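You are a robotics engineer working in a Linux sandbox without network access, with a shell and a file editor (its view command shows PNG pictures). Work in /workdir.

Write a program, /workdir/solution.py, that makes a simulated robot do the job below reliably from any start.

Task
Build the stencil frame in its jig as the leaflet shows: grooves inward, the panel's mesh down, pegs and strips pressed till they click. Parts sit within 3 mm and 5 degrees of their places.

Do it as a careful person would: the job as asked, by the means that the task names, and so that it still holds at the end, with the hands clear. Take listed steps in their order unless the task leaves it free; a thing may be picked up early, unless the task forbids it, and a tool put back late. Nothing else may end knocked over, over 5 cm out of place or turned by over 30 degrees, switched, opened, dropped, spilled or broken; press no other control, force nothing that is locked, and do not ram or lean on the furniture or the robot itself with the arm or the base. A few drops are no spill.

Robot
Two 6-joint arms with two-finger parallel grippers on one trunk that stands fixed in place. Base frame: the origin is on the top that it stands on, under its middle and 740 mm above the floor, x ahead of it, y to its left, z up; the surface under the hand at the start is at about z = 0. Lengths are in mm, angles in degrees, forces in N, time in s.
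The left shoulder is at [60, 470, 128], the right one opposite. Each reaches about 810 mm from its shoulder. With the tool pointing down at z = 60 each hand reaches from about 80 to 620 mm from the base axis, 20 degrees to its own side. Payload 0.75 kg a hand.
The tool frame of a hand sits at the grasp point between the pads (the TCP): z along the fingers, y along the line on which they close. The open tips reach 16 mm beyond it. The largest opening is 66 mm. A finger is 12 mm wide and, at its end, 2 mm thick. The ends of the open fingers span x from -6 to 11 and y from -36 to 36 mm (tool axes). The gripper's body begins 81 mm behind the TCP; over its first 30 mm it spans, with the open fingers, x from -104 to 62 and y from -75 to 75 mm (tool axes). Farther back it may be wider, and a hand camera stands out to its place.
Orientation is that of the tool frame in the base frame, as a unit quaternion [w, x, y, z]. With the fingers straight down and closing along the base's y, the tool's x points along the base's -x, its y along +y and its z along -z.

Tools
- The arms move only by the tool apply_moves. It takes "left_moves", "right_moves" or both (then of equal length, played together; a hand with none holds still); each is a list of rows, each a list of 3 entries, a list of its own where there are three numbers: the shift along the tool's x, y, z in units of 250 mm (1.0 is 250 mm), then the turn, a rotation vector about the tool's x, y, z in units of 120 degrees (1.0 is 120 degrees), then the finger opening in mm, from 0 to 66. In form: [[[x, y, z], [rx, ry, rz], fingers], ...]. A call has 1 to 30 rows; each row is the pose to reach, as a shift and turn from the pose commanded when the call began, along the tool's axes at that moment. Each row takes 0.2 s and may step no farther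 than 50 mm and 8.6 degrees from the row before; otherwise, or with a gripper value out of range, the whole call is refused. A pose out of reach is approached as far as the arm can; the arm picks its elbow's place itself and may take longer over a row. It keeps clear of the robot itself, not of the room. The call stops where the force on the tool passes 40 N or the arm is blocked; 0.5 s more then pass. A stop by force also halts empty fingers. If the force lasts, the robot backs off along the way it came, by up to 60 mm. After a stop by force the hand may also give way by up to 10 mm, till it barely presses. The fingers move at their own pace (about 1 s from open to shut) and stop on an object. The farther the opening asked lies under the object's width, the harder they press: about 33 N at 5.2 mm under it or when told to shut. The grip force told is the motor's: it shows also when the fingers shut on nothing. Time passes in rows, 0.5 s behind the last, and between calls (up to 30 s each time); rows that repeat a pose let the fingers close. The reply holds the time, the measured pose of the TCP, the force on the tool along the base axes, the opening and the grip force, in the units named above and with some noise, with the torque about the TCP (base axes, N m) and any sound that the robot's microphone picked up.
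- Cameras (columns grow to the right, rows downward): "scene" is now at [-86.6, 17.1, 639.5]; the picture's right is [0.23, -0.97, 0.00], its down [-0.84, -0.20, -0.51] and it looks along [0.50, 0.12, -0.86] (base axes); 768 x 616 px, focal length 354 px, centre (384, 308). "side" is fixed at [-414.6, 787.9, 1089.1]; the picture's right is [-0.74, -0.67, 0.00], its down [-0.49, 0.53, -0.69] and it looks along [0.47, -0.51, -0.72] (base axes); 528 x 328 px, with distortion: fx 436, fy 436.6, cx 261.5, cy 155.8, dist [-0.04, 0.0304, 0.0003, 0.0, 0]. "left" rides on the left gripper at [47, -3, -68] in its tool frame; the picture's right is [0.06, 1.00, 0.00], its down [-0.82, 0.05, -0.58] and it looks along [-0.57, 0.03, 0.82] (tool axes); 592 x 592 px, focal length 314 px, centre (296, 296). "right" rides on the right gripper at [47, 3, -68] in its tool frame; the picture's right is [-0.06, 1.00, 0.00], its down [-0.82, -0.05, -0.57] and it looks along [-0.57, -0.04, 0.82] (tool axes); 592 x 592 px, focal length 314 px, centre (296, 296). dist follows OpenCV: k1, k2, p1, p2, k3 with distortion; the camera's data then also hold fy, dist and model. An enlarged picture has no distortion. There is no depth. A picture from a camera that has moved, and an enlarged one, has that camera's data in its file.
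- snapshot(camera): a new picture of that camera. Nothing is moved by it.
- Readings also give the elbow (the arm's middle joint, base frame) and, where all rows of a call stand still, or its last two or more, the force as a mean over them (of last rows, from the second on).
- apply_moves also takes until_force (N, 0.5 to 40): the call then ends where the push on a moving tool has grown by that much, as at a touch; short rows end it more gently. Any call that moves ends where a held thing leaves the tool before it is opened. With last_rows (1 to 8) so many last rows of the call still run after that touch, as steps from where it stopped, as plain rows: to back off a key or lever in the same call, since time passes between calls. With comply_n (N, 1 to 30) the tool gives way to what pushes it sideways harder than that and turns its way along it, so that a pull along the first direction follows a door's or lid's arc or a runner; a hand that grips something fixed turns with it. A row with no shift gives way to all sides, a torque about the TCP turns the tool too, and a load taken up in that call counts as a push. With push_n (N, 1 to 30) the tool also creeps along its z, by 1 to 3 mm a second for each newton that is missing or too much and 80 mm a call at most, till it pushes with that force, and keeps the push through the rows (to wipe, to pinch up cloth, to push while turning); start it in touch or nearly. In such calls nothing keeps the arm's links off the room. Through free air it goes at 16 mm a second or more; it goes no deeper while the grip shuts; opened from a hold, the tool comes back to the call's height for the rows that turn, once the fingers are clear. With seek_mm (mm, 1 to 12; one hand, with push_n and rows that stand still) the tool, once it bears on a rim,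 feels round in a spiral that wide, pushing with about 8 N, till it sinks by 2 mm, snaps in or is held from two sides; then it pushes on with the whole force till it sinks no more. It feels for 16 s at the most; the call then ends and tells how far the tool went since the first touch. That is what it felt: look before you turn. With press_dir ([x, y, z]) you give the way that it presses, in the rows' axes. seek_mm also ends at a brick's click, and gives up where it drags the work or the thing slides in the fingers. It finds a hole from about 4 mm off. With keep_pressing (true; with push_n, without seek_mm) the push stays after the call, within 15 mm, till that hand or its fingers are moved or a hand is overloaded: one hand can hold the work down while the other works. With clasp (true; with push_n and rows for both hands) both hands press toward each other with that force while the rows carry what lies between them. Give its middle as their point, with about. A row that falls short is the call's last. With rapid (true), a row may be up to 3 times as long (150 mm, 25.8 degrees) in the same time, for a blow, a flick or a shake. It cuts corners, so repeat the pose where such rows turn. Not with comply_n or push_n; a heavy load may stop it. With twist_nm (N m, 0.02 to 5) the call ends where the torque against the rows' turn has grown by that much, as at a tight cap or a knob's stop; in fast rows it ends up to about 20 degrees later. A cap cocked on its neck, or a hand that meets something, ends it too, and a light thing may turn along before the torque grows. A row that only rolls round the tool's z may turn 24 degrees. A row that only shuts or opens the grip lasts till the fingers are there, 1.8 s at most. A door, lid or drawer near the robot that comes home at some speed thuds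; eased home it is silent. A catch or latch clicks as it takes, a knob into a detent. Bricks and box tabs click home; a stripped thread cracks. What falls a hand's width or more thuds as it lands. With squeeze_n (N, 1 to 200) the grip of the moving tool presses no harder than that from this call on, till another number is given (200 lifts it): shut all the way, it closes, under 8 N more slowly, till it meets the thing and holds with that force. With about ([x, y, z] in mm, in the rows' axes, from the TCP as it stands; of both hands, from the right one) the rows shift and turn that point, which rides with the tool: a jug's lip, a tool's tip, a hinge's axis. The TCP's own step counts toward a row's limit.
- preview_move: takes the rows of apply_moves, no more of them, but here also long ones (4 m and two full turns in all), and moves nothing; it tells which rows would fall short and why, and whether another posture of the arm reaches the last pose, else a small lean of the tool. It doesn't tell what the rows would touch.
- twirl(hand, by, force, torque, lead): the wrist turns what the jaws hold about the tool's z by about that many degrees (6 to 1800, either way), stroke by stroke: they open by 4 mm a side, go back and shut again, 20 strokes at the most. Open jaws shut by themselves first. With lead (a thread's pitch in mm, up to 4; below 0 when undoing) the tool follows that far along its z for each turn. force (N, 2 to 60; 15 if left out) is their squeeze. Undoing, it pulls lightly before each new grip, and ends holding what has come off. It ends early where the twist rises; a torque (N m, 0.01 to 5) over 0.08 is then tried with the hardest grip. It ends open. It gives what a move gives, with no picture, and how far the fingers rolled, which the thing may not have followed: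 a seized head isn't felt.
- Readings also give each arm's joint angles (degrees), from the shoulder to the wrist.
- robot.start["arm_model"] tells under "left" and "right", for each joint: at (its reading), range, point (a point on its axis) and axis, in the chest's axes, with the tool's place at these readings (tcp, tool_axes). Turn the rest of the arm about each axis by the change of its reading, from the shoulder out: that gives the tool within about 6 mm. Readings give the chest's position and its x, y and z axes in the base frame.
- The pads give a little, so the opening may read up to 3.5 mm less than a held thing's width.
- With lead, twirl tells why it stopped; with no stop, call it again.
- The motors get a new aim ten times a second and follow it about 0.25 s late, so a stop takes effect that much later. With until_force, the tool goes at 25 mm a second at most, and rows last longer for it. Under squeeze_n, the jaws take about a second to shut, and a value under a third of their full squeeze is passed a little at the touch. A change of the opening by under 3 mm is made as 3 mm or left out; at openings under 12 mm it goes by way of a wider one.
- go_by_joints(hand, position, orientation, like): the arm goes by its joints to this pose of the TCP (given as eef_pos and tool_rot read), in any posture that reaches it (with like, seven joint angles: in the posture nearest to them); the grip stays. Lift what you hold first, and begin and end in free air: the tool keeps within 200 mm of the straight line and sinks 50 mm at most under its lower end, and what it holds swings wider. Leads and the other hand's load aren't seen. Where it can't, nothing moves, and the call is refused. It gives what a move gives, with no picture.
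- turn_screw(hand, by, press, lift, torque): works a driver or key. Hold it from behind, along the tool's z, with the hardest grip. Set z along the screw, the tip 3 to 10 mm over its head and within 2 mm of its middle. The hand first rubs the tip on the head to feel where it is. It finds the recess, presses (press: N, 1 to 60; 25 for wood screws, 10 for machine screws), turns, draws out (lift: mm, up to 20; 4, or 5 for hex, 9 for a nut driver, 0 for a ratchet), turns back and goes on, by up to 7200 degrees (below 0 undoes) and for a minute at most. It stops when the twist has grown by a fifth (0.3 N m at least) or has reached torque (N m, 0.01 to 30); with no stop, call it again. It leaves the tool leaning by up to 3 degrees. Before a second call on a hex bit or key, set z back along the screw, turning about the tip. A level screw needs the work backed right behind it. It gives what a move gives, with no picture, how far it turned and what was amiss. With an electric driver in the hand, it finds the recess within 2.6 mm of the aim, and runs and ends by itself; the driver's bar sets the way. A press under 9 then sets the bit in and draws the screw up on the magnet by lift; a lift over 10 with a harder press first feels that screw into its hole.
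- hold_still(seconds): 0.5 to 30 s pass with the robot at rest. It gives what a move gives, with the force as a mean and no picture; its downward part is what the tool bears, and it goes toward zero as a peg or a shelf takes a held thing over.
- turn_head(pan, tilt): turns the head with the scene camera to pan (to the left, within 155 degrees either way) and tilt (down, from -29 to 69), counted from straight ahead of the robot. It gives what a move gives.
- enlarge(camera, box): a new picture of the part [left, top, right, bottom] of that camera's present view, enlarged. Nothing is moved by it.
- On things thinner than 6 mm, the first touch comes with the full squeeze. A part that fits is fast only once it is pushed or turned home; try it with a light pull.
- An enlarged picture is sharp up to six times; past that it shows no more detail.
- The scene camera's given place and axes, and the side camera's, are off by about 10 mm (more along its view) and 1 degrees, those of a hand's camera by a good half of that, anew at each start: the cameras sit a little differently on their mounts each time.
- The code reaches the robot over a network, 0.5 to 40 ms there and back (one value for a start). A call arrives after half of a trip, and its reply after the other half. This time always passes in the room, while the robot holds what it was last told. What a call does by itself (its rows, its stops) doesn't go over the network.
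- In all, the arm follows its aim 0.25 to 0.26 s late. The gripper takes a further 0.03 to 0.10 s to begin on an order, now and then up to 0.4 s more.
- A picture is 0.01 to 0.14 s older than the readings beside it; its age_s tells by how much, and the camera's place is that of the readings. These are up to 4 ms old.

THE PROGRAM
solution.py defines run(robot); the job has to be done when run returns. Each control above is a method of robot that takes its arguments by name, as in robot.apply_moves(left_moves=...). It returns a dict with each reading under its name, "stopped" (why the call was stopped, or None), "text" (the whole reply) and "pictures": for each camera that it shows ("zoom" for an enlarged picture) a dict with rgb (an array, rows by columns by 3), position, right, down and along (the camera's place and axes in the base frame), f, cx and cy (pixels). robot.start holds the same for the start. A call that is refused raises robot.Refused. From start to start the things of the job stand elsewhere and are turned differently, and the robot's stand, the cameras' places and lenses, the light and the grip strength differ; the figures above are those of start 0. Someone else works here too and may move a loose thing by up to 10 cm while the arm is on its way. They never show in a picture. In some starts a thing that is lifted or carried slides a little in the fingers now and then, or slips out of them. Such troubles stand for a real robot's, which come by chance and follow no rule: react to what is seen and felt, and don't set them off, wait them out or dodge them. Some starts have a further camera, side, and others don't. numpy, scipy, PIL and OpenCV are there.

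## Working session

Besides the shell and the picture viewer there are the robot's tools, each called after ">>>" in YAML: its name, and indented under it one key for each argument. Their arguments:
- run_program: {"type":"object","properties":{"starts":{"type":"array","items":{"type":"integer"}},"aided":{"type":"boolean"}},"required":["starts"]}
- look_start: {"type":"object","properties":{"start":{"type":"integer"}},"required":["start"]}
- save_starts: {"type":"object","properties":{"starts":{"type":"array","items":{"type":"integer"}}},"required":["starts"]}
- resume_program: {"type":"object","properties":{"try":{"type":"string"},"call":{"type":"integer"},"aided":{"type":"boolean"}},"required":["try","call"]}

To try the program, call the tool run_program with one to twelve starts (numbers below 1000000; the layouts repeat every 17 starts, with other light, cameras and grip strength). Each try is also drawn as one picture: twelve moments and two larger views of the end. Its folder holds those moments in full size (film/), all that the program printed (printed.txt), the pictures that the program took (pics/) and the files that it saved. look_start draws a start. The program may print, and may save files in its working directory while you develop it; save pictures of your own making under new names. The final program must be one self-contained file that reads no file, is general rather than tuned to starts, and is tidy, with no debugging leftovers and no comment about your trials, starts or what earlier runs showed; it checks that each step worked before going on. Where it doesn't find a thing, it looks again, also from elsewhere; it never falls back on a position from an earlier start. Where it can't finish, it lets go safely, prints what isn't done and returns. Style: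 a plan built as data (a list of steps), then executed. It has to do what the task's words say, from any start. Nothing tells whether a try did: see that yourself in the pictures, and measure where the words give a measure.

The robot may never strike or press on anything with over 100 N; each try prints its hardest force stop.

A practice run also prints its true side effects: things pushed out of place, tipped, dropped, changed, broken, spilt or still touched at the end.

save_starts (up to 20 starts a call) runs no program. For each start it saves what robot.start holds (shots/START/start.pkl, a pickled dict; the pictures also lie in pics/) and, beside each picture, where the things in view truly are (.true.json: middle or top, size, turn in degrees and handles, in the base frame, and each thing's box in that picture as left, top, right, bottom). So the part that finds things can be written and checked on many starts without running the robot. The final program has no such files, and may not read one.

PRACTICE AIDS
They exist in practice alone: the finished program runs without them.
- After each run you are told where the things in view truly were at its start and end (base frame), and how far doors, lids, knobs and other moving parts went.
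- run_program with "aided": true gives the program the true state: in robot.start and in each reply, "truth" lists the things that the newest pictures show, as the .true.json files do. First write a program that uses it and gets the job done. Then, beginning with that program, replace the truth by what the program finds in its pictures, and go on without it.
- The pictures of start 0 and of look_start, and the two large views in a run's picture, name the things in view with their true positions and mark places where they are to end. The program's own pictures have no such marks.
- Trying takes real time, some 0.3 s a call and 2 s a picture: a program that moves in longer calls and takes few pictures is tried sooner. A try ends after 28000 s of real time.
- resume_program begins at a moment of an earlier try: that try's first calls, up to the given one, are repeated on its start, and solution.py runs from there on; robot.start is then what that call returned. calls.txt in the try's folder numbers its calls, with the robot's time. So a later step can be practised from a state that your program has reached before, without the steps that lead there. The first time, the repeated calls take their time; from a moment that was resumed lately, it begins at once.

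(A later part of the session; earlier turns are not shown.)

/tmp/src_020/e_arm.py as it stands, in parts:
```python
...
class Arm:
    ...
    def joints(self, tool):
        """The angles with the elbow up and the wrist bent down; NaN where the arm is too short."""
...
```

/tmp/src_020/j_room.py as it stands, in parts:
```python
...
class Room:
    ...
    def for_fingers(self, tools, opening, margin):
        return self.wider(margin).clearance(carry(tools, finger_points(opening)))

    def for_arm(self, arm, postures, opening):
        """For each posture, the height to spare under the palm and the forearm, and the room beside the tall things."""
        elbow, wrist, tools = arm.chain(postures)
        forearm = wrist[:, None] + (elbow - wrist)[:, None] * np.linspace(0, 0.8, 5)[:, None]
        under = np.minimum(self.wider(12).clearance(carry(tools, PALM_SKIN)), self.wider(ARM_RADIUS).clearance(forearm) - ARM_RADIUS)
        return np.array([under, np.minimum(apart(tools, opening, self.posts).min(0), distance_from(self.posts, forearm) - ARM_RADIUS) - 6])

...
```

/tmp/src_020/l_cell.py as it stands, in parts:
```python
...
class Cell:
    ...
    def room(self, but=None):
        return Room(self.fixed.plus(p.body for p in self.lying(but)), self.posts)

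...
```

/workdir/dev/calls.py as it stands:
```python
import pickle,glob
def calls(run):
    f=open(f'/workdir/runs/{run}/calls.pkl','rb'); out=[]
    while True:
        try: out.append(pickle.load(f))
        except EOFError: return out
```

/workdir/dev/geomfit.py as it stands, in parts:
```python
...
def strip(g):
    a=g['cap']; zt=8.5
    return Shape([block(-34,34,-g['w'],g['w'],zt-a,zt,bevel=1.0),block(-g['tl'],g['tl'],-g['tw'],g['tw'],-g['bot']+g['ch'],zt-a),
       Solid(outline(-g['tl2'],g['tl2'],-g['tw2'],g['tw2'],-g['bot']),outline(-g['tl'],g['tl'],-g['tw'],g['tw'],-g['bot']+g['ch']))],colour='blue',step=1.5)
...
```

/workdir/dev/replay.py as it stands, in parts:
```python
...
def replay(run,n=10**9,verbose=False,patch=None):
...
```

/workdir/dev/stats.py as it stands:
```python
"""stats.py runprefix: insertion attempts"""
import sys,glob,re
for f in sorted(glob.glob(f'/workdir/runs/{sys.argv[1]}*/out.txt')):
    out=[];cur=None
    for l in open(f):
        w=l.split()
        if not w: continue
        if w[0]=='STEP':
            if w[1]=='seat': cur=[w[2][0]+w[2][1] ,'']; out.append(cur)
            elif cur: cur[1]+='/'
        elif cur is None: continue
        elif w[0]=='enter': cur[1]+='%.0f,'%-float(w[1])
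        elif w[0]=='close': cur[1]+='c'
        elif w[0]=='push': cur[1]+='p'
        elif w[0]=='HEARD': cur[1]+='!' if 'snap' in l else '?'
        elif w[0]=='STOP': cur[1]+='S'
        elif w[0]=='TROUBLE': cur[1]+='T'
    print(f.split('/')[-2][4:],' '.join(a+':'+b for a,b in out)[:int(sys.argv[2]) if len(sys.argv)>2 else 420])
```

View /workdir/pics/m.png

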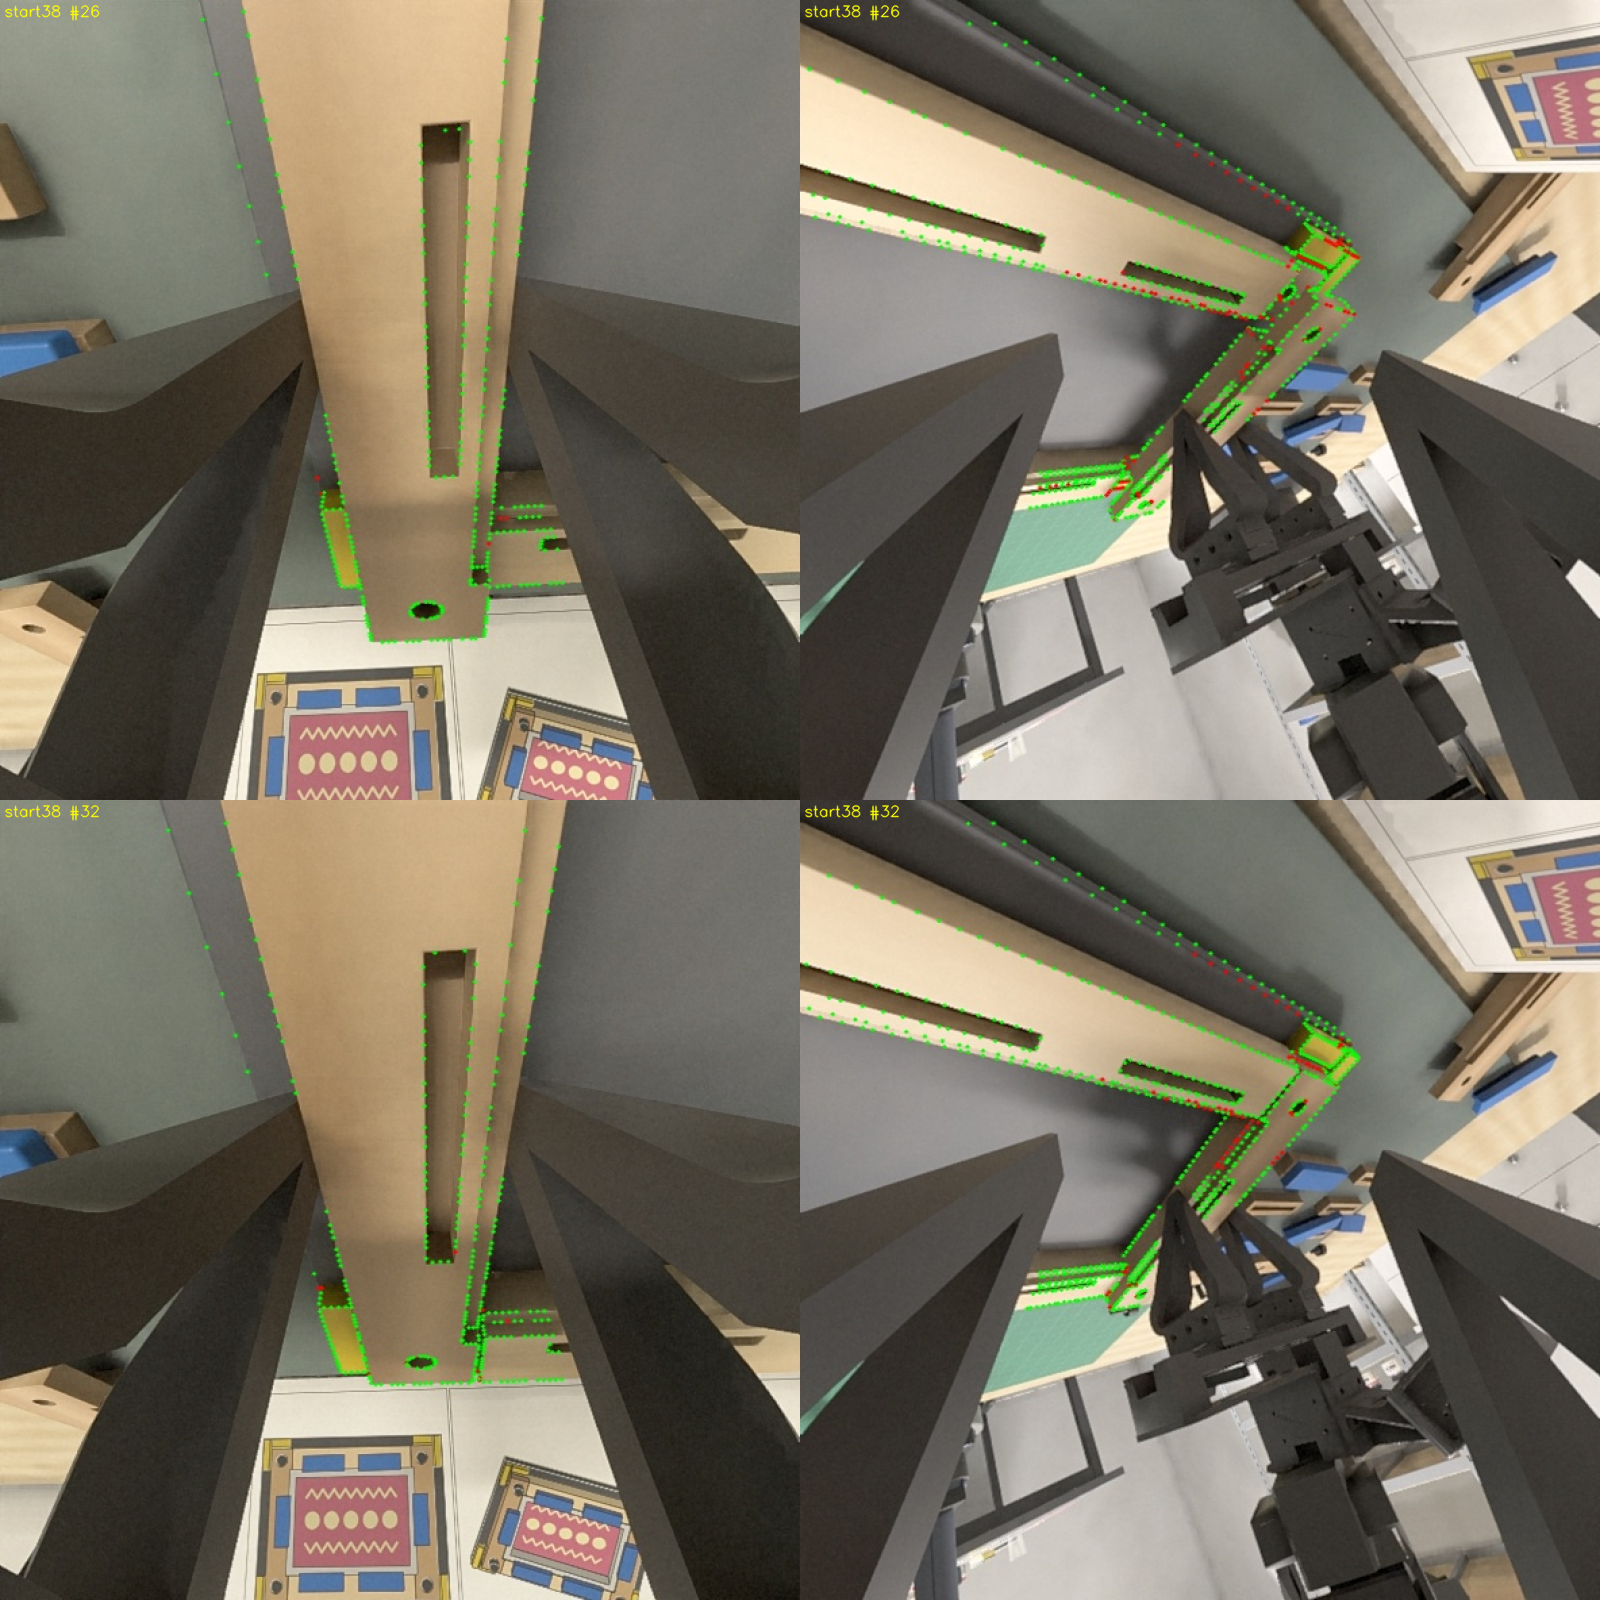

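```bash
cd /workdir && cat > dev/shorts.py <<'EOF'
import glob,re,sys,numpy as np
N=np.array([(0,0),(0,0),(0,0),(.6,.6),(-.6,-.6),(.6,-.6),(-.6,.6),(0,0)])
rows=[]
for f in sorted(sum([glob.glob(f'/workdir/runs/{p}*/out.txt') for p in sys.argv[1:]],[])):
    kind=None
    for l in open(f):
        w=l.replace('[',' ').replace(']',' ').split()
        if not w: continue
        if w[0]=='STEP': kind=w[2]
        if kind!='short': continue
        if w[0]=='plan': idx=int(w[4]); k=0
        if w[0]=='hover': hv=np.array(w[2:8],float)
        if w[0]=='enter':
            e=np.array(w[2:8],float); n=N[k]; k+=1; s=1 if idx==0 else -1
            rows.append([f.split('/')[-2][4:],k,-float(w[1])>2.5,s*(hv[0]+n[0]),s*(e[0]+n[0]),hv[1]+n[1],e[1]+n[1],e[5]])
        if w[0]=='level' and float(w[1])>4.5: rows[-1][2]=False
R=np.array([r[1:] for r in rows],float)
print(len(R),'first',R[R[:,0]==1,1].mean(),(R[:,0]==1).sum())
for name,c,edges in (('out hover',2,(-9,-.5,-.25,0,.25,.5,9)),('out end',3,(-9,-1,-.5,0,.5,1,9)),('y hover',4,(-9,-.5,-.25,0,.25,.5,9)),('y end',5,(-9,-1,-.5,0,.5,1,9))):
    print(name,[(a,int(((R[:,c]>=a)&(R[:,c]<b)).sum()),round(R[(R[:,c]>=a)&(R[:,c]<b),1].mean(),2)) for a,b in zip(edges,edges[1:])])
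for r in rows:
    if not r[2]: print(r[0],r[1],np.round(r[3:],2))
EOF
python3 dev/shorts.py 019 021 2>/dev/null | sed 's/np.float64//g'
```

```text
84 first 0.6666666666666666 48
out hover [(-9, 10, (0.4)), (-0.5, 7, (0.43)), (-0.25, 20, (0.5)), (0, 19, (0.63)), (0.25, 19, (0.58)), (0.5, 9, (0.56))]
out end [(-9, 10, (0.2)), (-1, 8, (0.38)), (-0.5, 14, (0.14)), (0, 14, (0.36)), (0.5, 18, (0.83)), (1, 20, (0.9))]
y hover [(-9, 10, (0.6)), (-0.5, 13, (0.62)), (-0.25, 16, (0.62)), (0, 18, (0.72)), (0.25, 19, (0.42)), (0.5, 8, (0.0))]
y end [(-9, 9, (1.0)), (-1, 19, (0.89)), (-0.5, 17, (0.47)), (0, 17, (0.41)), (0.5, 15, (0.27)), (1, 7, (0.0))]
start0 1 [ 0.29 -0.31 -0.16  0.89  0.07]
start19 1 [ 0.56 -1.03  0.01  0.49  0.08]
start21 1 [-1.58 -1.98  1.89  2.34  0.09]
start21 2 [-1.34 -1.61  1.51  2.05 -0.13]
start21 1 [-0.24  0.52 -0.53 -0.28  0.22]
start21 1 [ 0.16 -1.09  0.33  0.66 -0.07]
start25 1 [ 0.35 -1.1  -0.49  0.74  0.04]
start3 1 [ 0.37 -1.52 -0.32  0.92  0.13]
start3 2 [-0.2  -0.3   0.41 -0.35  0.25]
start3 3 [ 0.22 -0.3   0.69  1.14 -0.09]
start3 4 [ 0.65  0.1   0.86  0.38 -0.33]
start3 5 [-0.89 -0.34 -1.   -0.4   0.07]
start30 1 [ 0.07  0.79  0.24  0.99 -0.41]
start33 1 [-0.04  1.05  0.16  0.83  0.2 ]
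start33 2 [-0.04  0.4  -0.46 -0.31  0.1 ]
start35 1 [-0.07 -1.32  0.39  1.09  0.1 ]
start35 2 [-0.16 -0.17  0.54  0.71  0.17]
start35 1 [ 0.01 -0.72  0.29  0.49 -0.14]
start35 2 [-0.19 -0.24 -0.01  0.06 -0.31]
start38 1 [ 0.46  2.78 -0.07 -0.36  0.1 ]
start38 2 [-0.26 -0.34  0.33  0.52 -0.02]
start38 3 [ 0.21  0.47  0.16 -0.29 -0.12]
start38 4 [0.64 0.02 1.06 1.58 0.39]
start38 5 [-0.38 -1.23 -0.53  0.19 -0.09]
start38 6 [ 0.74  0.09 -0.38  0.44 -0.22]
start38 7 [-0.59 -0.45  0.27 -0.87 -0.13]
start38 8 [-0.15 -0.95  0.28  1.39  0.15]
start41 1 [ 0.24 -0.27  0.28  1.03 -0.23]
start41 2 [ 0.13 -0.39  0.31  0.58  0.1 ]
start42 1 [-0.33 -0.55 -0.17  0.38 -0.3 ]
start46 1 [0.41 0.06 0.32 0.75 0.1 ]
start46 1 [-0.04 -0.45 -0.12 -0.49  0.  ]
start46 2 [ 0.42 -0.21  0.31  0.02 -0.31]
start46 3 [-0.28  0.1   0.5  -0.31  0.03]
start46 4 [-0.65 -0.51  0.22  0.4   0.25]
start46 5 [ 0.32  0.79 -0.44 -0.77  0.02]
start46 6 [-0.71  0.22 -0.79 -0.36 -0.29]
start46 7 [ 0.34 -0.66  0.5   0.93  0.12]
start46 8 [-0.07  0.18 -0.22  0.45  0.02]
```

```bash
cd /workdir && python3 dev/stats.py 021 400; sed -n '/STEP seat panel 1/,/STEP seat strip 1/p' runs/021_start32/out.txt | cut -c1-160 | grep -v "there \|slid\|survey" | head -60
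```

```text
start30 lo:c7, lo:c4, sh:c3,4, sh:cc4, pe:cc4,p/p!p pe:cc5,p/pp!p pe:cc4,p/pp!p pe:cc4,pp/ppp!p pa:cTT pa:c4, st:c4,p/p!p st:c3,p/p!p st:c1,pppp6,/pp!p st:c2,p/!p st:cccc1,pppppp4,p/p!p st:cccc3,p/p!p/
start31 lo:c4, lo:ccc6, sh:c8, sh:cc4, pe:cc1,3,pp/ppp!p pe:cc4,pp/ppp!p pe:cc4,p/pp!p pe:cc3,p/pp!p pa:c6, st:c5,p/pp!p st:c6,/p!p st:T st:c2,p/p!p st:c6,T/!p st:c4,!p st:T st:T st:T st:T st:T st:T st:T st:T st:T
start32 lo:T lo:c7, lo:c3, sh:c5, sh:c6, pe:cc4,pp/pp!p pe:c4,pp/p!p pe:cc2,3,p/pp!p pe:cccccccT pe:cc4,pp/pp!p pa:cTTS pa:c5, st:c3,p/pp!p st:c3,p/p!p st:c3,p/p!p st:c4,p/pp!p st:c2,ppp0,4,p/pp!p st:ccc5,p/pp!p/
start33 lo:c5, lo:c1,3, sh:c5, sh:c1,1,7, pe:cc3,pp/pp!p pe:cc-0,5,p/!p pe:cc5,p/pp!p pe:ccc5,pp/ppp!p pa:cccccccT pa:cST pa:ccccc6, st:c5,/p!p st:c4,p/p!p st:c6,/pp!p st:c4,p/!p st:c4,p/p!p st:c0,3,p/p!p/
start35 lo:c6, lo:c8, sh:c0,1,8, sh:cc0,2,3, pe:cc4,pp/pp!p pe:cc5,pp/p!p pe:cc4,pp/pp!p pe:cc4,pp/pp!p pa:ccc6, st:ccc2,p/p!p st:c2,!p st:c4,p/p!p st:cc5,-0,2,p/pp!p st:cc6,/p!p st:cc-1,4,p/p!p/
start38 lo:c4, lo:cT lo:cT lo:cT lo:cT lo:c5, sh:c4,3,4,0,0,3,4,-3,TT sh:c5, sh:c5, pe:cc3,pp/pp!p pe:cc4,p/p!p pe:cc2,4,pp/ppp!p pe:cc4,p/ppp!p pa:c2,2,2,1,-0,0,6, st:c4,p/pp!p st:c3,p/ppp!p st:c2,p/p!p st:c6,/!p st:cc2,p/!p st:cc0,5,p/ppp!p/
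start39 lo:c3, lo:c6, sh:cc5, sh:T sh:T sh:T sh:T sh:T sh:T sh:T sh:T sh:T
start41 lo:c6, lo:c4, sh:c-0,-0,5, sh:cc5, pe:ccc7,p/p!p pe:cc5,p/p!p pe:c4,pp/p!p pe:cc3,ppp/ppT/pppT/pp pa:c6, st:c1,pp!p st:c5,/pp!p st:ccT st:c1,p/pp!p st:cc0,0,0,5,/pp!p st:cc6,/pp!p st:ccc7,/pp!p/
start42 lo:c6, lo:cS?T lo:T lo:cc7, lo:c6, sh:T sh:c2,4, sh:cc7, pe:cc3,pp/p!p pe:cc5,pp/pp!p pe:cc4,pp/p!p pe:cc4,p/p!p pa:c4,6, st:c1,ppppSpT st:c-2,1,ppp!p st:c5,/p!p st:c6,/pp!p st:cc7,/p!p st:c2,p/pp!p st:cc1,pppppp4,p/p!p/
start43 lo:c5, lo:c4, sh:c6, sh:cc4, pe:c4,p/p!p pe:c4,pp/p!p pe:cc3,pp/T/pp!p pe:cc5,pp/ppp!p pa:c6, st:c3,p/p!p st:c4,p/pp!p st:cccc6,/pp!p st:cc2,p/p!p st:cc5,/pp!p st:cc5,/pp!p/
start44 lo:ST lo:c6, lo:c6, sh:c4, sh:T sh:T sh:cc4, pe:c4,p/p!p pe:cc4,pp/pp!p pe:cc0,2,4,p/p!p pe:cc0,4,pp/ppp!p pa:c5, st:c1,p/p!p st:c3,p/!p st:c6,/p!p st:c5,/p!p st:c6,/p!p st:cc6,/pp!p/
start46 lo:c6, lo:c8, sh:T sh:c1,4, sh:cc1,1,0,1,0,0,-3,1,T sh:T sh:T sh:T sh:T sh:T sh:T sh:T sh:T
STEP seat panel 1 489 880.5
  pick panel [-348.9   116.16   19.18] tilt 0.09 cost 4.9 [('left', 10.5, 24.5, 0)]
    lying panel [-0.54  0.65 -0.12 -0.04 -0.02 -0.03] 0.99 #56@493
    reach 0.6 [ 0.2  -0.25 -0.6   0.05 -0.03  0.08]
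    close 10.5 10.1 33.0
    fit [-0.42  0.02 -0.39  2.19 -1.64  0.98] [(116, 0.5)] cam 0.0 rest 0 0.0 #57@498
    fit [-0.09 -0.09 -0.3   4.98 -2.55  1.11] [(123, 0.99)] cam 0.0 rest 0 0.0 #58@498
  plan left inf 5.91 0 [('left', 10.1, 6), ('right', 10.5, 0)]
    fit [ 1.07 -0.72 -2.79 -0.06 -2.15 -0.23] [(120, 0.23), (217, 0.2)] cam 0.33 rest 0 0.0 #59@503
    fit [  5.7    0.41 -10.85   3.4   -1.42   1.49] [(120, 0.3), (216, 0.27)] cam 0.25 rest 0 0.0 #60@503
    fit [-1.3   0.32  4.68 -3.6   3.45 -1.72] [(102, 0.34), (220, 0.17)] cam 0.49 rest 0 0.0 #61@503
    fit [-0.84 -0.08  1.22 -1.01 -0.76  0.09] [(132, 0.32), (216, 0.18)] cam 0.36 rest 0 0.0 #62@503
    fit [ 2.33  0.62  1.34 -2.07  3.05 -1.18] [(89, 0.29), (220, 0.17)] cam 0.44 rest 0 0.0 #63@503
    fit [-11.47   0.82   0.72   3.05  11.34  -0.8 ] [(160, 0.22), (220, 0.1)] cam 0.86 rest 0 0.0 #64@503
TROUBLE seat panel 1 the panel is not in the fingers as it should be 503 [('fit_part', 2398), ('bring', 2380), ('hand_over', 2224), ('watch_held', 2074)]
    fit [-0.82 -0.22 -0.95 -1.13 -2.09 -0.98] [(123, 0.27)] cam 0.0 rest 0 0.0 #65@506
    fit [ 0.81 -0.26 -3.7  -4.45 -6.97 -1.02] [(117, 0.37)] cam 0.0 rest 0 0.0 #66@506
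    fit [-0.94  0.37  2.92 -5.15 -4.77 -1.24] [(108, 0.39)] cam 0.0 rest 0 0.0 #67@506
    fit [ 0.93  0.03  1.28 -1.49 -4.12 -0.04] [(132, 0.33)] cam 0.0 rest 0 0.0 #68@506
    fit [ 2.48  0.79 -0.14 -4.31 -3.23 -0.01] [(93, 0.33)] cam 0.0 rest 0 0.0 #69@506
    fit [-1.67  0.03 -4.26  4.5   7.29  2.4 ] [(160, 0.22)] cam 0.0 rest 0 0.0 #70@506
  set down panel [-259.58  -61.03   20.5 ] [-0. -0.  1.]
TROUBLE seat panel 1 the panel has slipped in the fingers 507 [('free_hands', 2467), ('set_down', 2247), ('travel', 1680), ('follow', 826), ('send', 815)]
  STOP 509 stopped in row 3 (left hand): the held thing left the tool; the commanded pose is now the measu
STEP seat panel 1 517 930.0
  pick panel [-105.07 -216.95   14.11] tilt 4.37 cost 3.06 [('right', 10.5, 24.5, 4)]
    lying panel [ 0.06 -0.15  0.14 -0.58  0.12 -0.  ] 0.88 #71@520
    reach 0.64 [-0.37  0.51  0.44  0.11 -0.58 -0.05]
    close 10.5 10.1 32.8
    fit [ 0.19 -0.12 -0.3   1.67 -0.03  0.15] [(145, 0.84)] cam 1.16 rest 165 0.83 #72@528
  plan right 1.81 1.81 0 [('right', 10.1, 2)]
    fit [ 0.09 -0.03 -0.02  0.25 -0.08  0.09] [(145, 0.88), (220, 0.77)] cam 0.79 rest 488 0.82 #73@534
    hover 0.7 [-0.32  0.14  0.51 -0.24 -0.63 -0.2 ]
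    enter -5.25 [ 0.37 -0.49  9.75 -0.89 -1.07  0.31] [ 0.53 -0.67]
    fit [-0.04  0.04  0.11  0.4   0.01  0.07] [(145, 0.93), (220, 0.79)] cam 0.79 rest 558 0.83 #74@543
    level -1.54
    lay 0.98 [-0.41  0.17 -1.95  0.2  -0.1  -0.09]
    fit [-0.41  0.17 -0.49 -0.21  0.   -0.  ] [(220, 0.91), (220, 0.8)] cam 0.81 rest 937 0.84 #75@547
    seated 0.46 -0.22 [-0.41  0.17 -0.49 -0.21  0.   -0.  ]
STEP seat strip 1 547 971.8
```

```bash
cd /workdir && cat > dev/chains.py <<'EOF'
import glob,re,sys
for f in sorted(glob.glob(f'/workdir/runs/{sys.argv[1]}*/out.txt')):
    cur=[];step=''
    def flush():
        plans=[l for l in cur if l.startswith('  plan')]
        if len(plans)>2 or (plans and any(' inf ' in l[:20] for l in plans[:1]) and cur[0].count("('")==1):
            print(f.split('/')[-2],step); [print('   ',l.strip()[:130]) for l in cur]
    for l in open(f):
        if l.startswith('STEP'): flush(); cur=[]; step=l.strip()
        elif l.startswith(('  plan','  pick')): cur.append(l)
    flush()
EOF
python3 dev/chains.py 021 | cut -c1-140
```

```text
021_start30 STEP seat strip 5 610 1030.6
    pick strip [465.43 -49.09   7.53] tilt 38.66 cost 12.82 [('right', 8.0, 22.0, 41), ('left', 23.0, 35.0, 22)]
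    plan right inf 5.9 3 [('right', 8.0, 89), ('left', 23.0, 0)]
    plan left inf 9.7 3 [('left', 22.0, 5), ('right', 23.0, 180)]
    plan right inf 5.04 3 [('right', 21.7, 180), ('left', 23.0, 0)]
    plan left 1.4 1.4 3 [('left', 22.0, 1)]
021_start30 STEP seat strip 6 709 1218.2
    pick strip [ 354.09 -175.27    6.67] tilt 41.16 cost 14.36 [('right', 8.0, 18.0, 32), ('left', 23.0, 35.0, 21)]
    plan right inf 5.45 5 [('right', 8.0, 85), ('left', 23.0, 15)]
    plan left inf 9.95 5 [('left', 21.7, 15), ('right', 23.0, 180)]
    plan right inf 4.96 5 [('right', 22.0, 179), ('left', 23.0, 0)]
    plan left 1.45 1.45 5 [('left', 21.7, 1)]
021_start31 STEP seat long bar 2 78 142.3
    pick long bar [-293.19 -253.18    9.09] tilt 0.24 cost 7.65 [('left', 34.0, 48.0, 30)]
    plan left inf 9.33 0 [('left', 33.6, 28), ('right', 34.0, 150)]
    plan right inf 5.78 0 [('right', 33.6, 151), ('left', 34.0, 15)]
    plan left 1.76 1.76 0 [('left', 33.6, 16)]
021_start32 STEP seat peg 4 321 555.0
    pick peg [279.63 181.06   8.36] tilt 91.01 cost 14.23 [('right', 7.8, 17.8, 32), ('left', 18.0, 30.0, 74)]
    plan right inf 8.64 1 [('right', 6.2, 120), ('left', 18.0, 45)]
    plan left inf 12.36 1 [('left', 16.4, 44), ('right', 7.8, 135)]
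    plan right inf 8.33 1 [('right', 6.4, 136), ('left', 18.0, 45)]
    plan left inf 12.32 1 [('left', 16.4, 44), ('right', 7.8, 135)]
    plan right inf 8.34 1 [('right', 6.6, 135), ('left', 18.0, 45)]
    plan left inf 12.33 1 [('left', 16.4, 44), ('right', 7.8, 135)]
021_start32 STEP seat panel 1 489 880.5
    pick panel [-348.9   116.16   19.18] tilt 0.09 cost 4.9 [('left', 10.5, 24.5, 0)]
    plan left inf 5.91 0 [('left', 10.1, 6), ('right', 10.5, 0)]
021_start32 STEP seat strip 6 751 1278.0
    pick strip [355.76  -1.33  16.1 ] tilt 34.03 cost 18.41 [('right', 8.0, 15.0, 36), ('left', 23.0, 35.0, 22)]
    plan right inf 7.28 2 [('right', 7.8, 89), ('left', 23.0, 30)]
    plan left inf 8.12 2 [('left', 22.3, 30), ('right', 23.0, 30)]
    plan right 2.45 2.45 2 [('right', 21.8, 30)]
021_start33 STEP seat peg 4 375 651.5
    pick peg [334.4  -93.65  17.94] tilt 91.38 cost 15.4 [('right', 12.0, 26.0, 1), ('left', 18.0, 30.0, 89)]
    plan right inf 10.77 0 [('right', 10.9, 89), ('left', 18.0, 120)]
    plan left inf 6.66 0 [('left', 16.6, 120), ('right', 18.0, 0)]
    plan right 1.4 1.4 0 [('right', 16.3, 1)]
021_start33 STEP seat panel 1 445 793.4
    pick panel [-371.1    97.95   18.44] tilt 0.18 cost 4.74 [('left', 10.5, 24.5, 15)]
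    plan left inf 6.74 0 [('left', 10.1, 15), ('right', 10.5, 0)]
    plan right inf 6.67 0 [('right', 10.1, 16), ('left', 10.5, 15)]
    plan left inf 6.73 0 [('left', 10.1, 15), ('right', 10.5, 0)]
    plan right inf 6.67 0 [('right', 10.1, 15), ('left', 10.5, 15)]
    plan left inf 6.74 0 [('left', 10.1, 15), ('right', 10.5, 0)]
    plan right inf 6.67 0 [('right', 10.1, 15), ('left', 10.5, 15)]
021_start33 STEP seat panel 1 541 935.8
    pick panel [-272.57  -46.24   18.52] tilt 0.2 cost 4.74 [('left', 10.5, 24.5, 15)]
    plan left inf 6.7 0 [('left', 10.1, 15), ('right', 10.5, 0)]
021_start33 STEP seat panel 1 560 962.8
    pick panel [-270.4   -48.86   18.46] tilt 0.11 cost 4.74 [('left', 10.5, 24.5, 15)]
    plan left inf 6.75 0 [('left', 10.1, 15), ('right', 10.5, 0)]
    plan right inf 6.67 0 [('right', 10.1, 17), ('left', 10.5, 15)]
    plan left inf 6.73 0 [('left', 10.1, 15), ('right', 10.5, 0)]
    plan right inf 6.67 0 [('right', 10.1, 16), ('left', 10.5, 15)]
    plan left 2.7 2.7 0 [('left', 10.1, 15)]
021_start35 STEP seat panel 1 423 755.1
    pick panel [-350.18  147.85   18.66] tilt 0.1 cost 3.05 [('left', 10.5, 24.5, 0)]
    plan left inf 7.85 0 [('left', 10.1, 2), ('right', 10.5, 15)]
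    plan right inf 5.53 0 [('right', 10.1, 18), ('left', 10.5, 0)]
    plan left 1.71 1.71 0 [('left', 10.1, 2)]
021_start35 STEP seat strip 1 481 849.4
    pick strip [355.2  -75.16  20.01] tilt 0.24 cost 2.8 [('right', 23.0, 37.0, 0)]
    plan right inf 9.94 0 [('right', 21.8, 2), ('left', 23.0, 165)]
    plan left inf 5.04 0 [('left', 21.8, 166), ('right', 23.0, 0)]
    plan right 1.4 1.4 4 [('right', 22.1, 1)]
021_start35 STEP seat strip 4 601 1060.7
    pick strip [205.09  -5.22  17.2 ] tilt 1.1 cost 4.49 [('right', 23.0, 37.0, 14)]
    plan right inf 8.64 0 [('right', 21.8, 12), ('left', 23.0, 45)]
    plan left 2.91 2.91 2 [('left', 21.8, 45)]
021_start35 STEP seat strip 5 672 1173.0
    pick strip [445.54  15.13  23.31] tilt 47.03 cost 6.05 [('right', 23.0, 37.0, 47)]
    pick strip [451.05  20.99  13.61] tilt 56.2 cost 9.11 [('right', 23.0, 33.0, 45)]
    plan right inf 9.62 0 [('right', 22.1, 15), ('left', 23.0, 45)]
    plan left 3.24 3.24 5 [('left', 21.8, 45)]
021_start35 STEP seat strip 6 720 1259.5
    pick strip [469.89 -65.18   8.07] tilt 39.04 cost 9.8 [('right', 23.0, 37.0, 24)]
    plan right inf 9.74 0 [('right', 23.3, 15), ('left', 23.0, 45)]
    plan left 3.79 3.79 0 [('left', 21.8, 45)]
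021_start38 STEP seat strip 5 864 1367.3
    pick strip [414.86 -56.91  16.23] tilt 38.97 cost 12.06 [('right', 23.0, 33.0, 35)]
    pick strip [414.98 -56.95  16.54] tilt 43.61 cost 11.14 [('right', 8.0, 22.0, 48), ('left', 23.0, 35.0, 26)]
    pick strip [414.75 -56.59  15.88] tilt 37.0 cost 11.28 [('right', 23.0, 37.0, 34)]
    plan right inf 8.1 2 [('right', 23.2, 33), ('left', 23.0, 45)]
    plan left 2.9 2.9 2 [('left', 22.0, 45)]
021_start41 STEP seat peg 1 199 318.7
    pick peg [443.99  35.58  11.95] tilt 105.48 cost 9.05 [('right', 18.0, 28.0, 15), ('left', 18.0, 30.0, 57)]
    plan right inf 13.59 0 [('right', 16.4, 121), ('left', 12.0, 90)]
    plan left inf 6.04 0 [('left', 10.9, 90), ('right', 18.0, 0)]
    plan right 1.4 1.4 1 [('right', 16.2, 2)]
021_start41 STEP seat strip 3 516 858.7
    pick strip [234.93 -76.84  22.76] tilt 6.35 cost 4.21 [('right', 23.0, 37.0, 9)]
    plan right inf 9.35 0 [('right', 21.8, 14), ('left', 23.0, 45)]
    plan left 2.85 2.85 2 [('left', 21.8, 45)]
021_start41 STEP seat strip 4 588 979.2
    pick strip [461.34 -45.68  12.95] tilt 10.82 cost 4.18 [('right', 23.0, 37.0, 6)]
    plan right inf 9.13 0 [('right', 21.8, 15), ('left', 23.0, 45)]
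    plan left 3.13 3.13 3 [('left', 21.8, 44)]
021_start41 STEP seat strip 5 651 1082.7
    pick strip [ 340.16 -200.49    7.59] tilt 33.75 cost 9.85 [('right', 23.0, 37.0, 33)]
    plan right inf 8.5 0 [('right', 23.1, 35), ('left', 23.0, 45)]
    plan left 2.89 2.89 5 [('left', 21.8, 45)]
021_start41 STEP seat strip 6 698 1167.5
    pick strip [ 466.08 -186.04    7.79] tilt 2.49 cost 13.0 [('right', 23.0, 37.0, 31)]
    plan right inf 10.96 0 [('right', 22.8, 32), ('left', 23.0, 60)]
    plan left inf 6.65 0 [('left', 21.8, 60), ('right', 23.0, 30)]
    plan right 3.09 3.09 0 [('right', 21.8, 31)]
021_start43 STEP seat strip 3 473 813.6
    pick strip [289.25  32.47  18.26] tilt 37.64 cost 7.69 [('right', 23.0, 37.0, 29)]
    plan right inf 9.81 0 [('right', 22.0, 8), ('left', 23.0, 60)]
    plan left inf 6.11 0 [('left', 22.0, 62), ('right', 23.0, 15)]
    plan right inf 8.61 0 [('right', 22.0, 18), ('left', 23.0, 45)]
    plan left 2.88 2.88 2 [('left', 22.0, 45)]
021_start43 STEP seat strip 4 545 938.7
    pick strip [281.03 -63.28  16.6 ] tilt 38.11 cost 9.47 [('right', 23.0, 37.0, 23)]
    plan right inf 8.99 0 [('right', 23.5, 18), ('left', 23.0, 45)]
    plan left 2.98 2.98 3 [('left', 22.0, 45)]
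021_start43 STEP seat strip 5 591 1021.6
    pick strip [ 469.35 -118.06    7.44] tilt 37.44 cost 9.68 [('right', 23.0, 37.0, 22)]
    plan right inf 9.19 0 [('right', 23.2, 14), ('left', 23.0, 45)]
    plan left 3.14 3.14 5 [('left', 22.0, 44)]
021_start43 STEP seat strip 6 638 1107.3
    pick strip [ 430.12 -222.11    7.76] tilt 2.18 cost 16.89 [('right', 23.0, 37.0, 34)]
    plan right inf 7.84 0 [('right', 23.2, 37), ('left', 23.0, 30)]
    plan left 2.78 2.78 0 [('left', 22.0, 30)]
```

```bash
cd /workdir && cat > /tmp/inf.py <<'EOF'
import sys; sys.path.insert(0,'/workdir/dev')
from replay import replay
import numpy as np,pickle
np.set_printoptions(precision=1,suppress=True,linewidth=190)
def patch(G):
    s0=G['seating']; ch=G['chain_of_holds']; last={}
    def seating(cell,kind,hand,grips,widths,room):
        out=s0(cell,kind,hand,grips,widths,room)
        if sys._getframe(1).f_code.co_name=='bring' and not any(np.isfinite(c).any() for c,_ in out.values()):
            best=[]
            for i in out:
                tools=G['shifted'](G['PLACES'][kind][i],G['LET_GO'][kind]*G['UP'])@grips; w=widths[0]
                q=hand.arm.joints(tools); jr=G['joint_room'](q); jb=G['joint_room'](hand.arm.joints(tools@G['back'](55))); ju=G['joint_room'](hand.arm.joints(G['shifted'](tools,35*G['UP'])))
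                for k in range(len(tools)):
                    if tools[k,2,2]<-.3 and jr[k]>-3:
                        t=tools[k:k+1]; v=np.r_[jr[k]-5,jb[k]-2,ju[k]-1,room.for_fingers(t,w,1)-.7,room.for_fingers(t,w+7,1)-.7,room.for_arm(hand.arm,q[k:k+1],w+14)[:,0]-5]
                        best.append((np.nan_to_num(v,nan=-50).min(),i,v))
            if best:
                b=max(best,key=lambda b:b[0]); print(cell.robot.n,kind,hand.name,'place',b[1],'jr,jb,ju,f0,f7,under,beside',b[2],'pinch',G['carry'](hand.grip,G['PINCH']),'y',hand.grip[:3,1].round(2).tolist(),flush=True)
        return out
    G['seating']=seating
for run in sys.argv[1:]: print(run); replay(run,patch=patch)
EOF
export OMP_NUM_THREADS=1; (python3 /tmp/inf.py 021_start{32,33,30} > /tmp/d1.txt & python3 /tmp/inf.py 021_start{35,41,43} > /tmp/d2.txt; wait; cat /tmp/d1.txt /tmp/d2.txt | grep -v "^seat\|^press\|^The" | sed 's/jr,jb,ju,f0,f7,under,beside//' | cut -c1-170)
```

```text
021_start32
342 peg left place 1  [-1.76 16.66 -0.42  2.89  2.87 17.63 70.77] pinch [-0.26  0.62  8.69] y [0.97, 0.26, -0.01]
375 peg left place 1  [-0.39 17.45  3.59  3.7   3.68 17.44 71.74] pinch [-0.09  0.55  9.47] y [-0.97, -0.26, 0.0]
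404 peg left place 1  [-0.87 17.16  1.93  4.61  4.6  19.08 70.32] pinch [-0.14  0.55 10.4 ] y [-0.97, -0.26, -0.0]
498 panel left place 0  [ 17.72  23.56  22.78  -0.39  -0.7   69.66 166.01] pinch [-94.14 -29.84   6.12] y [1.0, 0.02, 0.09]
779 strip left place 2  [13.41 24.43 18.87 -1.58 -1.81 47.84 70.42] pinch [-21.57  -0.08   4.29] y [0.01, -1.0, -0.07]
021_start33
454 panel left place 0  [  8.04  11.04  10.46  -1.39  -1.48  48.23 155.68] pinch [-0.59 63.86  5.63] y [-0.01, 1.0, -0.03]
467 panel right place 0  [  6.44  10.32  11.42  -0.47  -0.69  44.28 166.69] pinch [-60.07 -64.25   6.81] y [0.0, 1.0, 0.06]
479 panel left place 0  [  8.02  11.02  11.    -1.45  -1.57  48.4  154.81] pinch [ 0.14 64.03  5.6 ] y [-0.01, 1.0, -0.03]
491 panel right place 0  [  6.38  10.2   11.34  -1.23  -1.47  44.32 167.94] pinch [-59.39 -64.21   6.02] y [0.0, 1.0, 0.07]
503 panel left place 0  [  7.98  10.98  10.01  -1.37  -1.49  48.51 154.86] pinch [-0.82 64.03  5.67] y [-0.01, 1.0, -0.03]
515 panel right place 0  [  6.48  10.28  11.43  -0.43  -0.65  45.28 168.37] pinch [-59.49 -64.24   6.8 ] y [0.0, 1.0, 0.07]
549 panel left place 0  [  7.21  10.22  10.86  -2.92  -3.11  47.36 151.81] pinch [ -0.26 -63.79   4.24] y [0.02, -1.0, -0.05]
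567 panel left place 0  [  8.31  11.31  10.86  -0.74  -0.82  48.67 156.71] pinch [-0.12 63.95  6.24] y [-0.01, 1.0, -0.02]
580 panel right place 0  [  6.28  10.24  11.29  -1.03  -1.24  42.74 165.29] pinch [-59.51 -64.23   6.29] y [0.0, 1.0, 0.06]
592 panel left place 0  [  7.94  10.94  10.45  -1.64  -1.76  48.73 154.55] pinch [ 0.31 64.05  5.41] y [-0.01, 1.0, -0.04]
608 panel right place 0  [  6.44  10.36  11.43  -0.51  -0.73  43.83 165.7 ] pinch [-60.61 -64.25   6.78] y [0.0, 1.0, 0.06]
021_start30
634 strip left place 3  [ 28.65  31.93  33.31   0.03  -0.27  69.08 102.56] pinch [-21.77   0.27   4.36] y [-0.01, -1.0, -0.09]
732 strip left place 5  [40.11 32.89 38.2  -0.03 -0.14 64.97 87.73] pinch [-0.25 -0.14  4.67] y [0.0, 1.0, 0.03]
021_start35
433 panel left place 0  [18.54 22.57 23.64 -0.5  -0.59 69.17 84.04] pinch [ 1.01 64.27  5.42] y [-0.0, -1.0, 0.03]
447 panel right place 0  [ 29.77  38.95  35.89   0.59  -0.36  42.58 168.36] pinch [ 60.54 -64.21   7.21] y [0.01, -1.0, -0.06]
491 strip right place 1  [ 10.38  13.23  14.16   0.07  -0.04  70.2  160.28] pinch [ 0.72 -0.1   3.78] y [0.0, 1.0, -0.03]
609 strip right place 0  [   3.08   -5.86 -100.      0.96    0.91   66.66   71.11] pinch [-20.92  -0.     5.22] y [0.01, -1.0, -0.01]
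683 strip right place 0  [  -0.8  -101.   -100.      0.81    0.65   64.21   66.85] pinch [10.03  0.07  5.69] y [-0.01, 1.0, -0.04]
728 strip right place 0  [   2.43 -101.   -100.      1.76    1.48   65.31   64.1 ] pinch [21.18  0.01  7.14] y [-0.01, 1.0, -0.08]
021_start41
525 strip right place 3  [   1.74    1.01 -100.     -0.38   -0.41   56.89  148.86] pinch [-9.3  -0.01  3.98] y [0.01, -1.0, -0.01]
596 strip right place 3  [  4.32   6.6   -5.61   0.76   0.7   52.68 150.41] pinch [11.02  0.01  5.25] y [-0.01, 1.0, -0.02]
709 strip right place 0  [ 8.02 16.1  12.56 -2.06 -2.65 35.6  49.4 ] pinch [22.47 -0.08  5.1 ] y [0.01, -0.99, 0.17]
722 strip left place 0  [ 27.32  36.79  35.1    1.73   1.71 -20.01  45.95] pinch [-23.31  -0.06   6.8 ] y [-0.0, 1.0, -0.01]
A peg cannot be made out in its place.
021_start43
481 strip right place 3  [  -5.38 -101.   -100.      7.21    7.03   74.3   124.59] pinch [-21.36   0.14  11.62] y [-0.0, -1.0, 0.05]
493 strip left place 2  [32.45 40.8  40.81 -0.18 -0.19 -6.8  44.6 ] pinch [21.33 -0.01  4.76] y [0.02, -1.0, -0.0]
507 strip right place 0  [ 6.44 12.73  6.51 -0.84 -0.87 60.49 68.96] pinch [-12.08  -0.01   3.76] y [-0.01, -1.0, -0.01]
554 strip right place 3  [  5.06   7.96   0.94  -0.23  -0.62  48.95 151.  ] pinch [11.26 -0.39  5.69] y [-0.02, 0.99, -0.11]
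600 strip right place 0  [  -6.44 -101.   -100.      1.79    1.58   66.49   67.44] pinch [21.04 -0.34  6.81] y [0.01, 1.0, -0.06]
648 strip right place 0  [  -0.93 -101.   -100.     -1.4    -2.69   51.08   33.25] pinch [22.98  1.73  8.17] y [-0.01, 0.93, -0.37]
```

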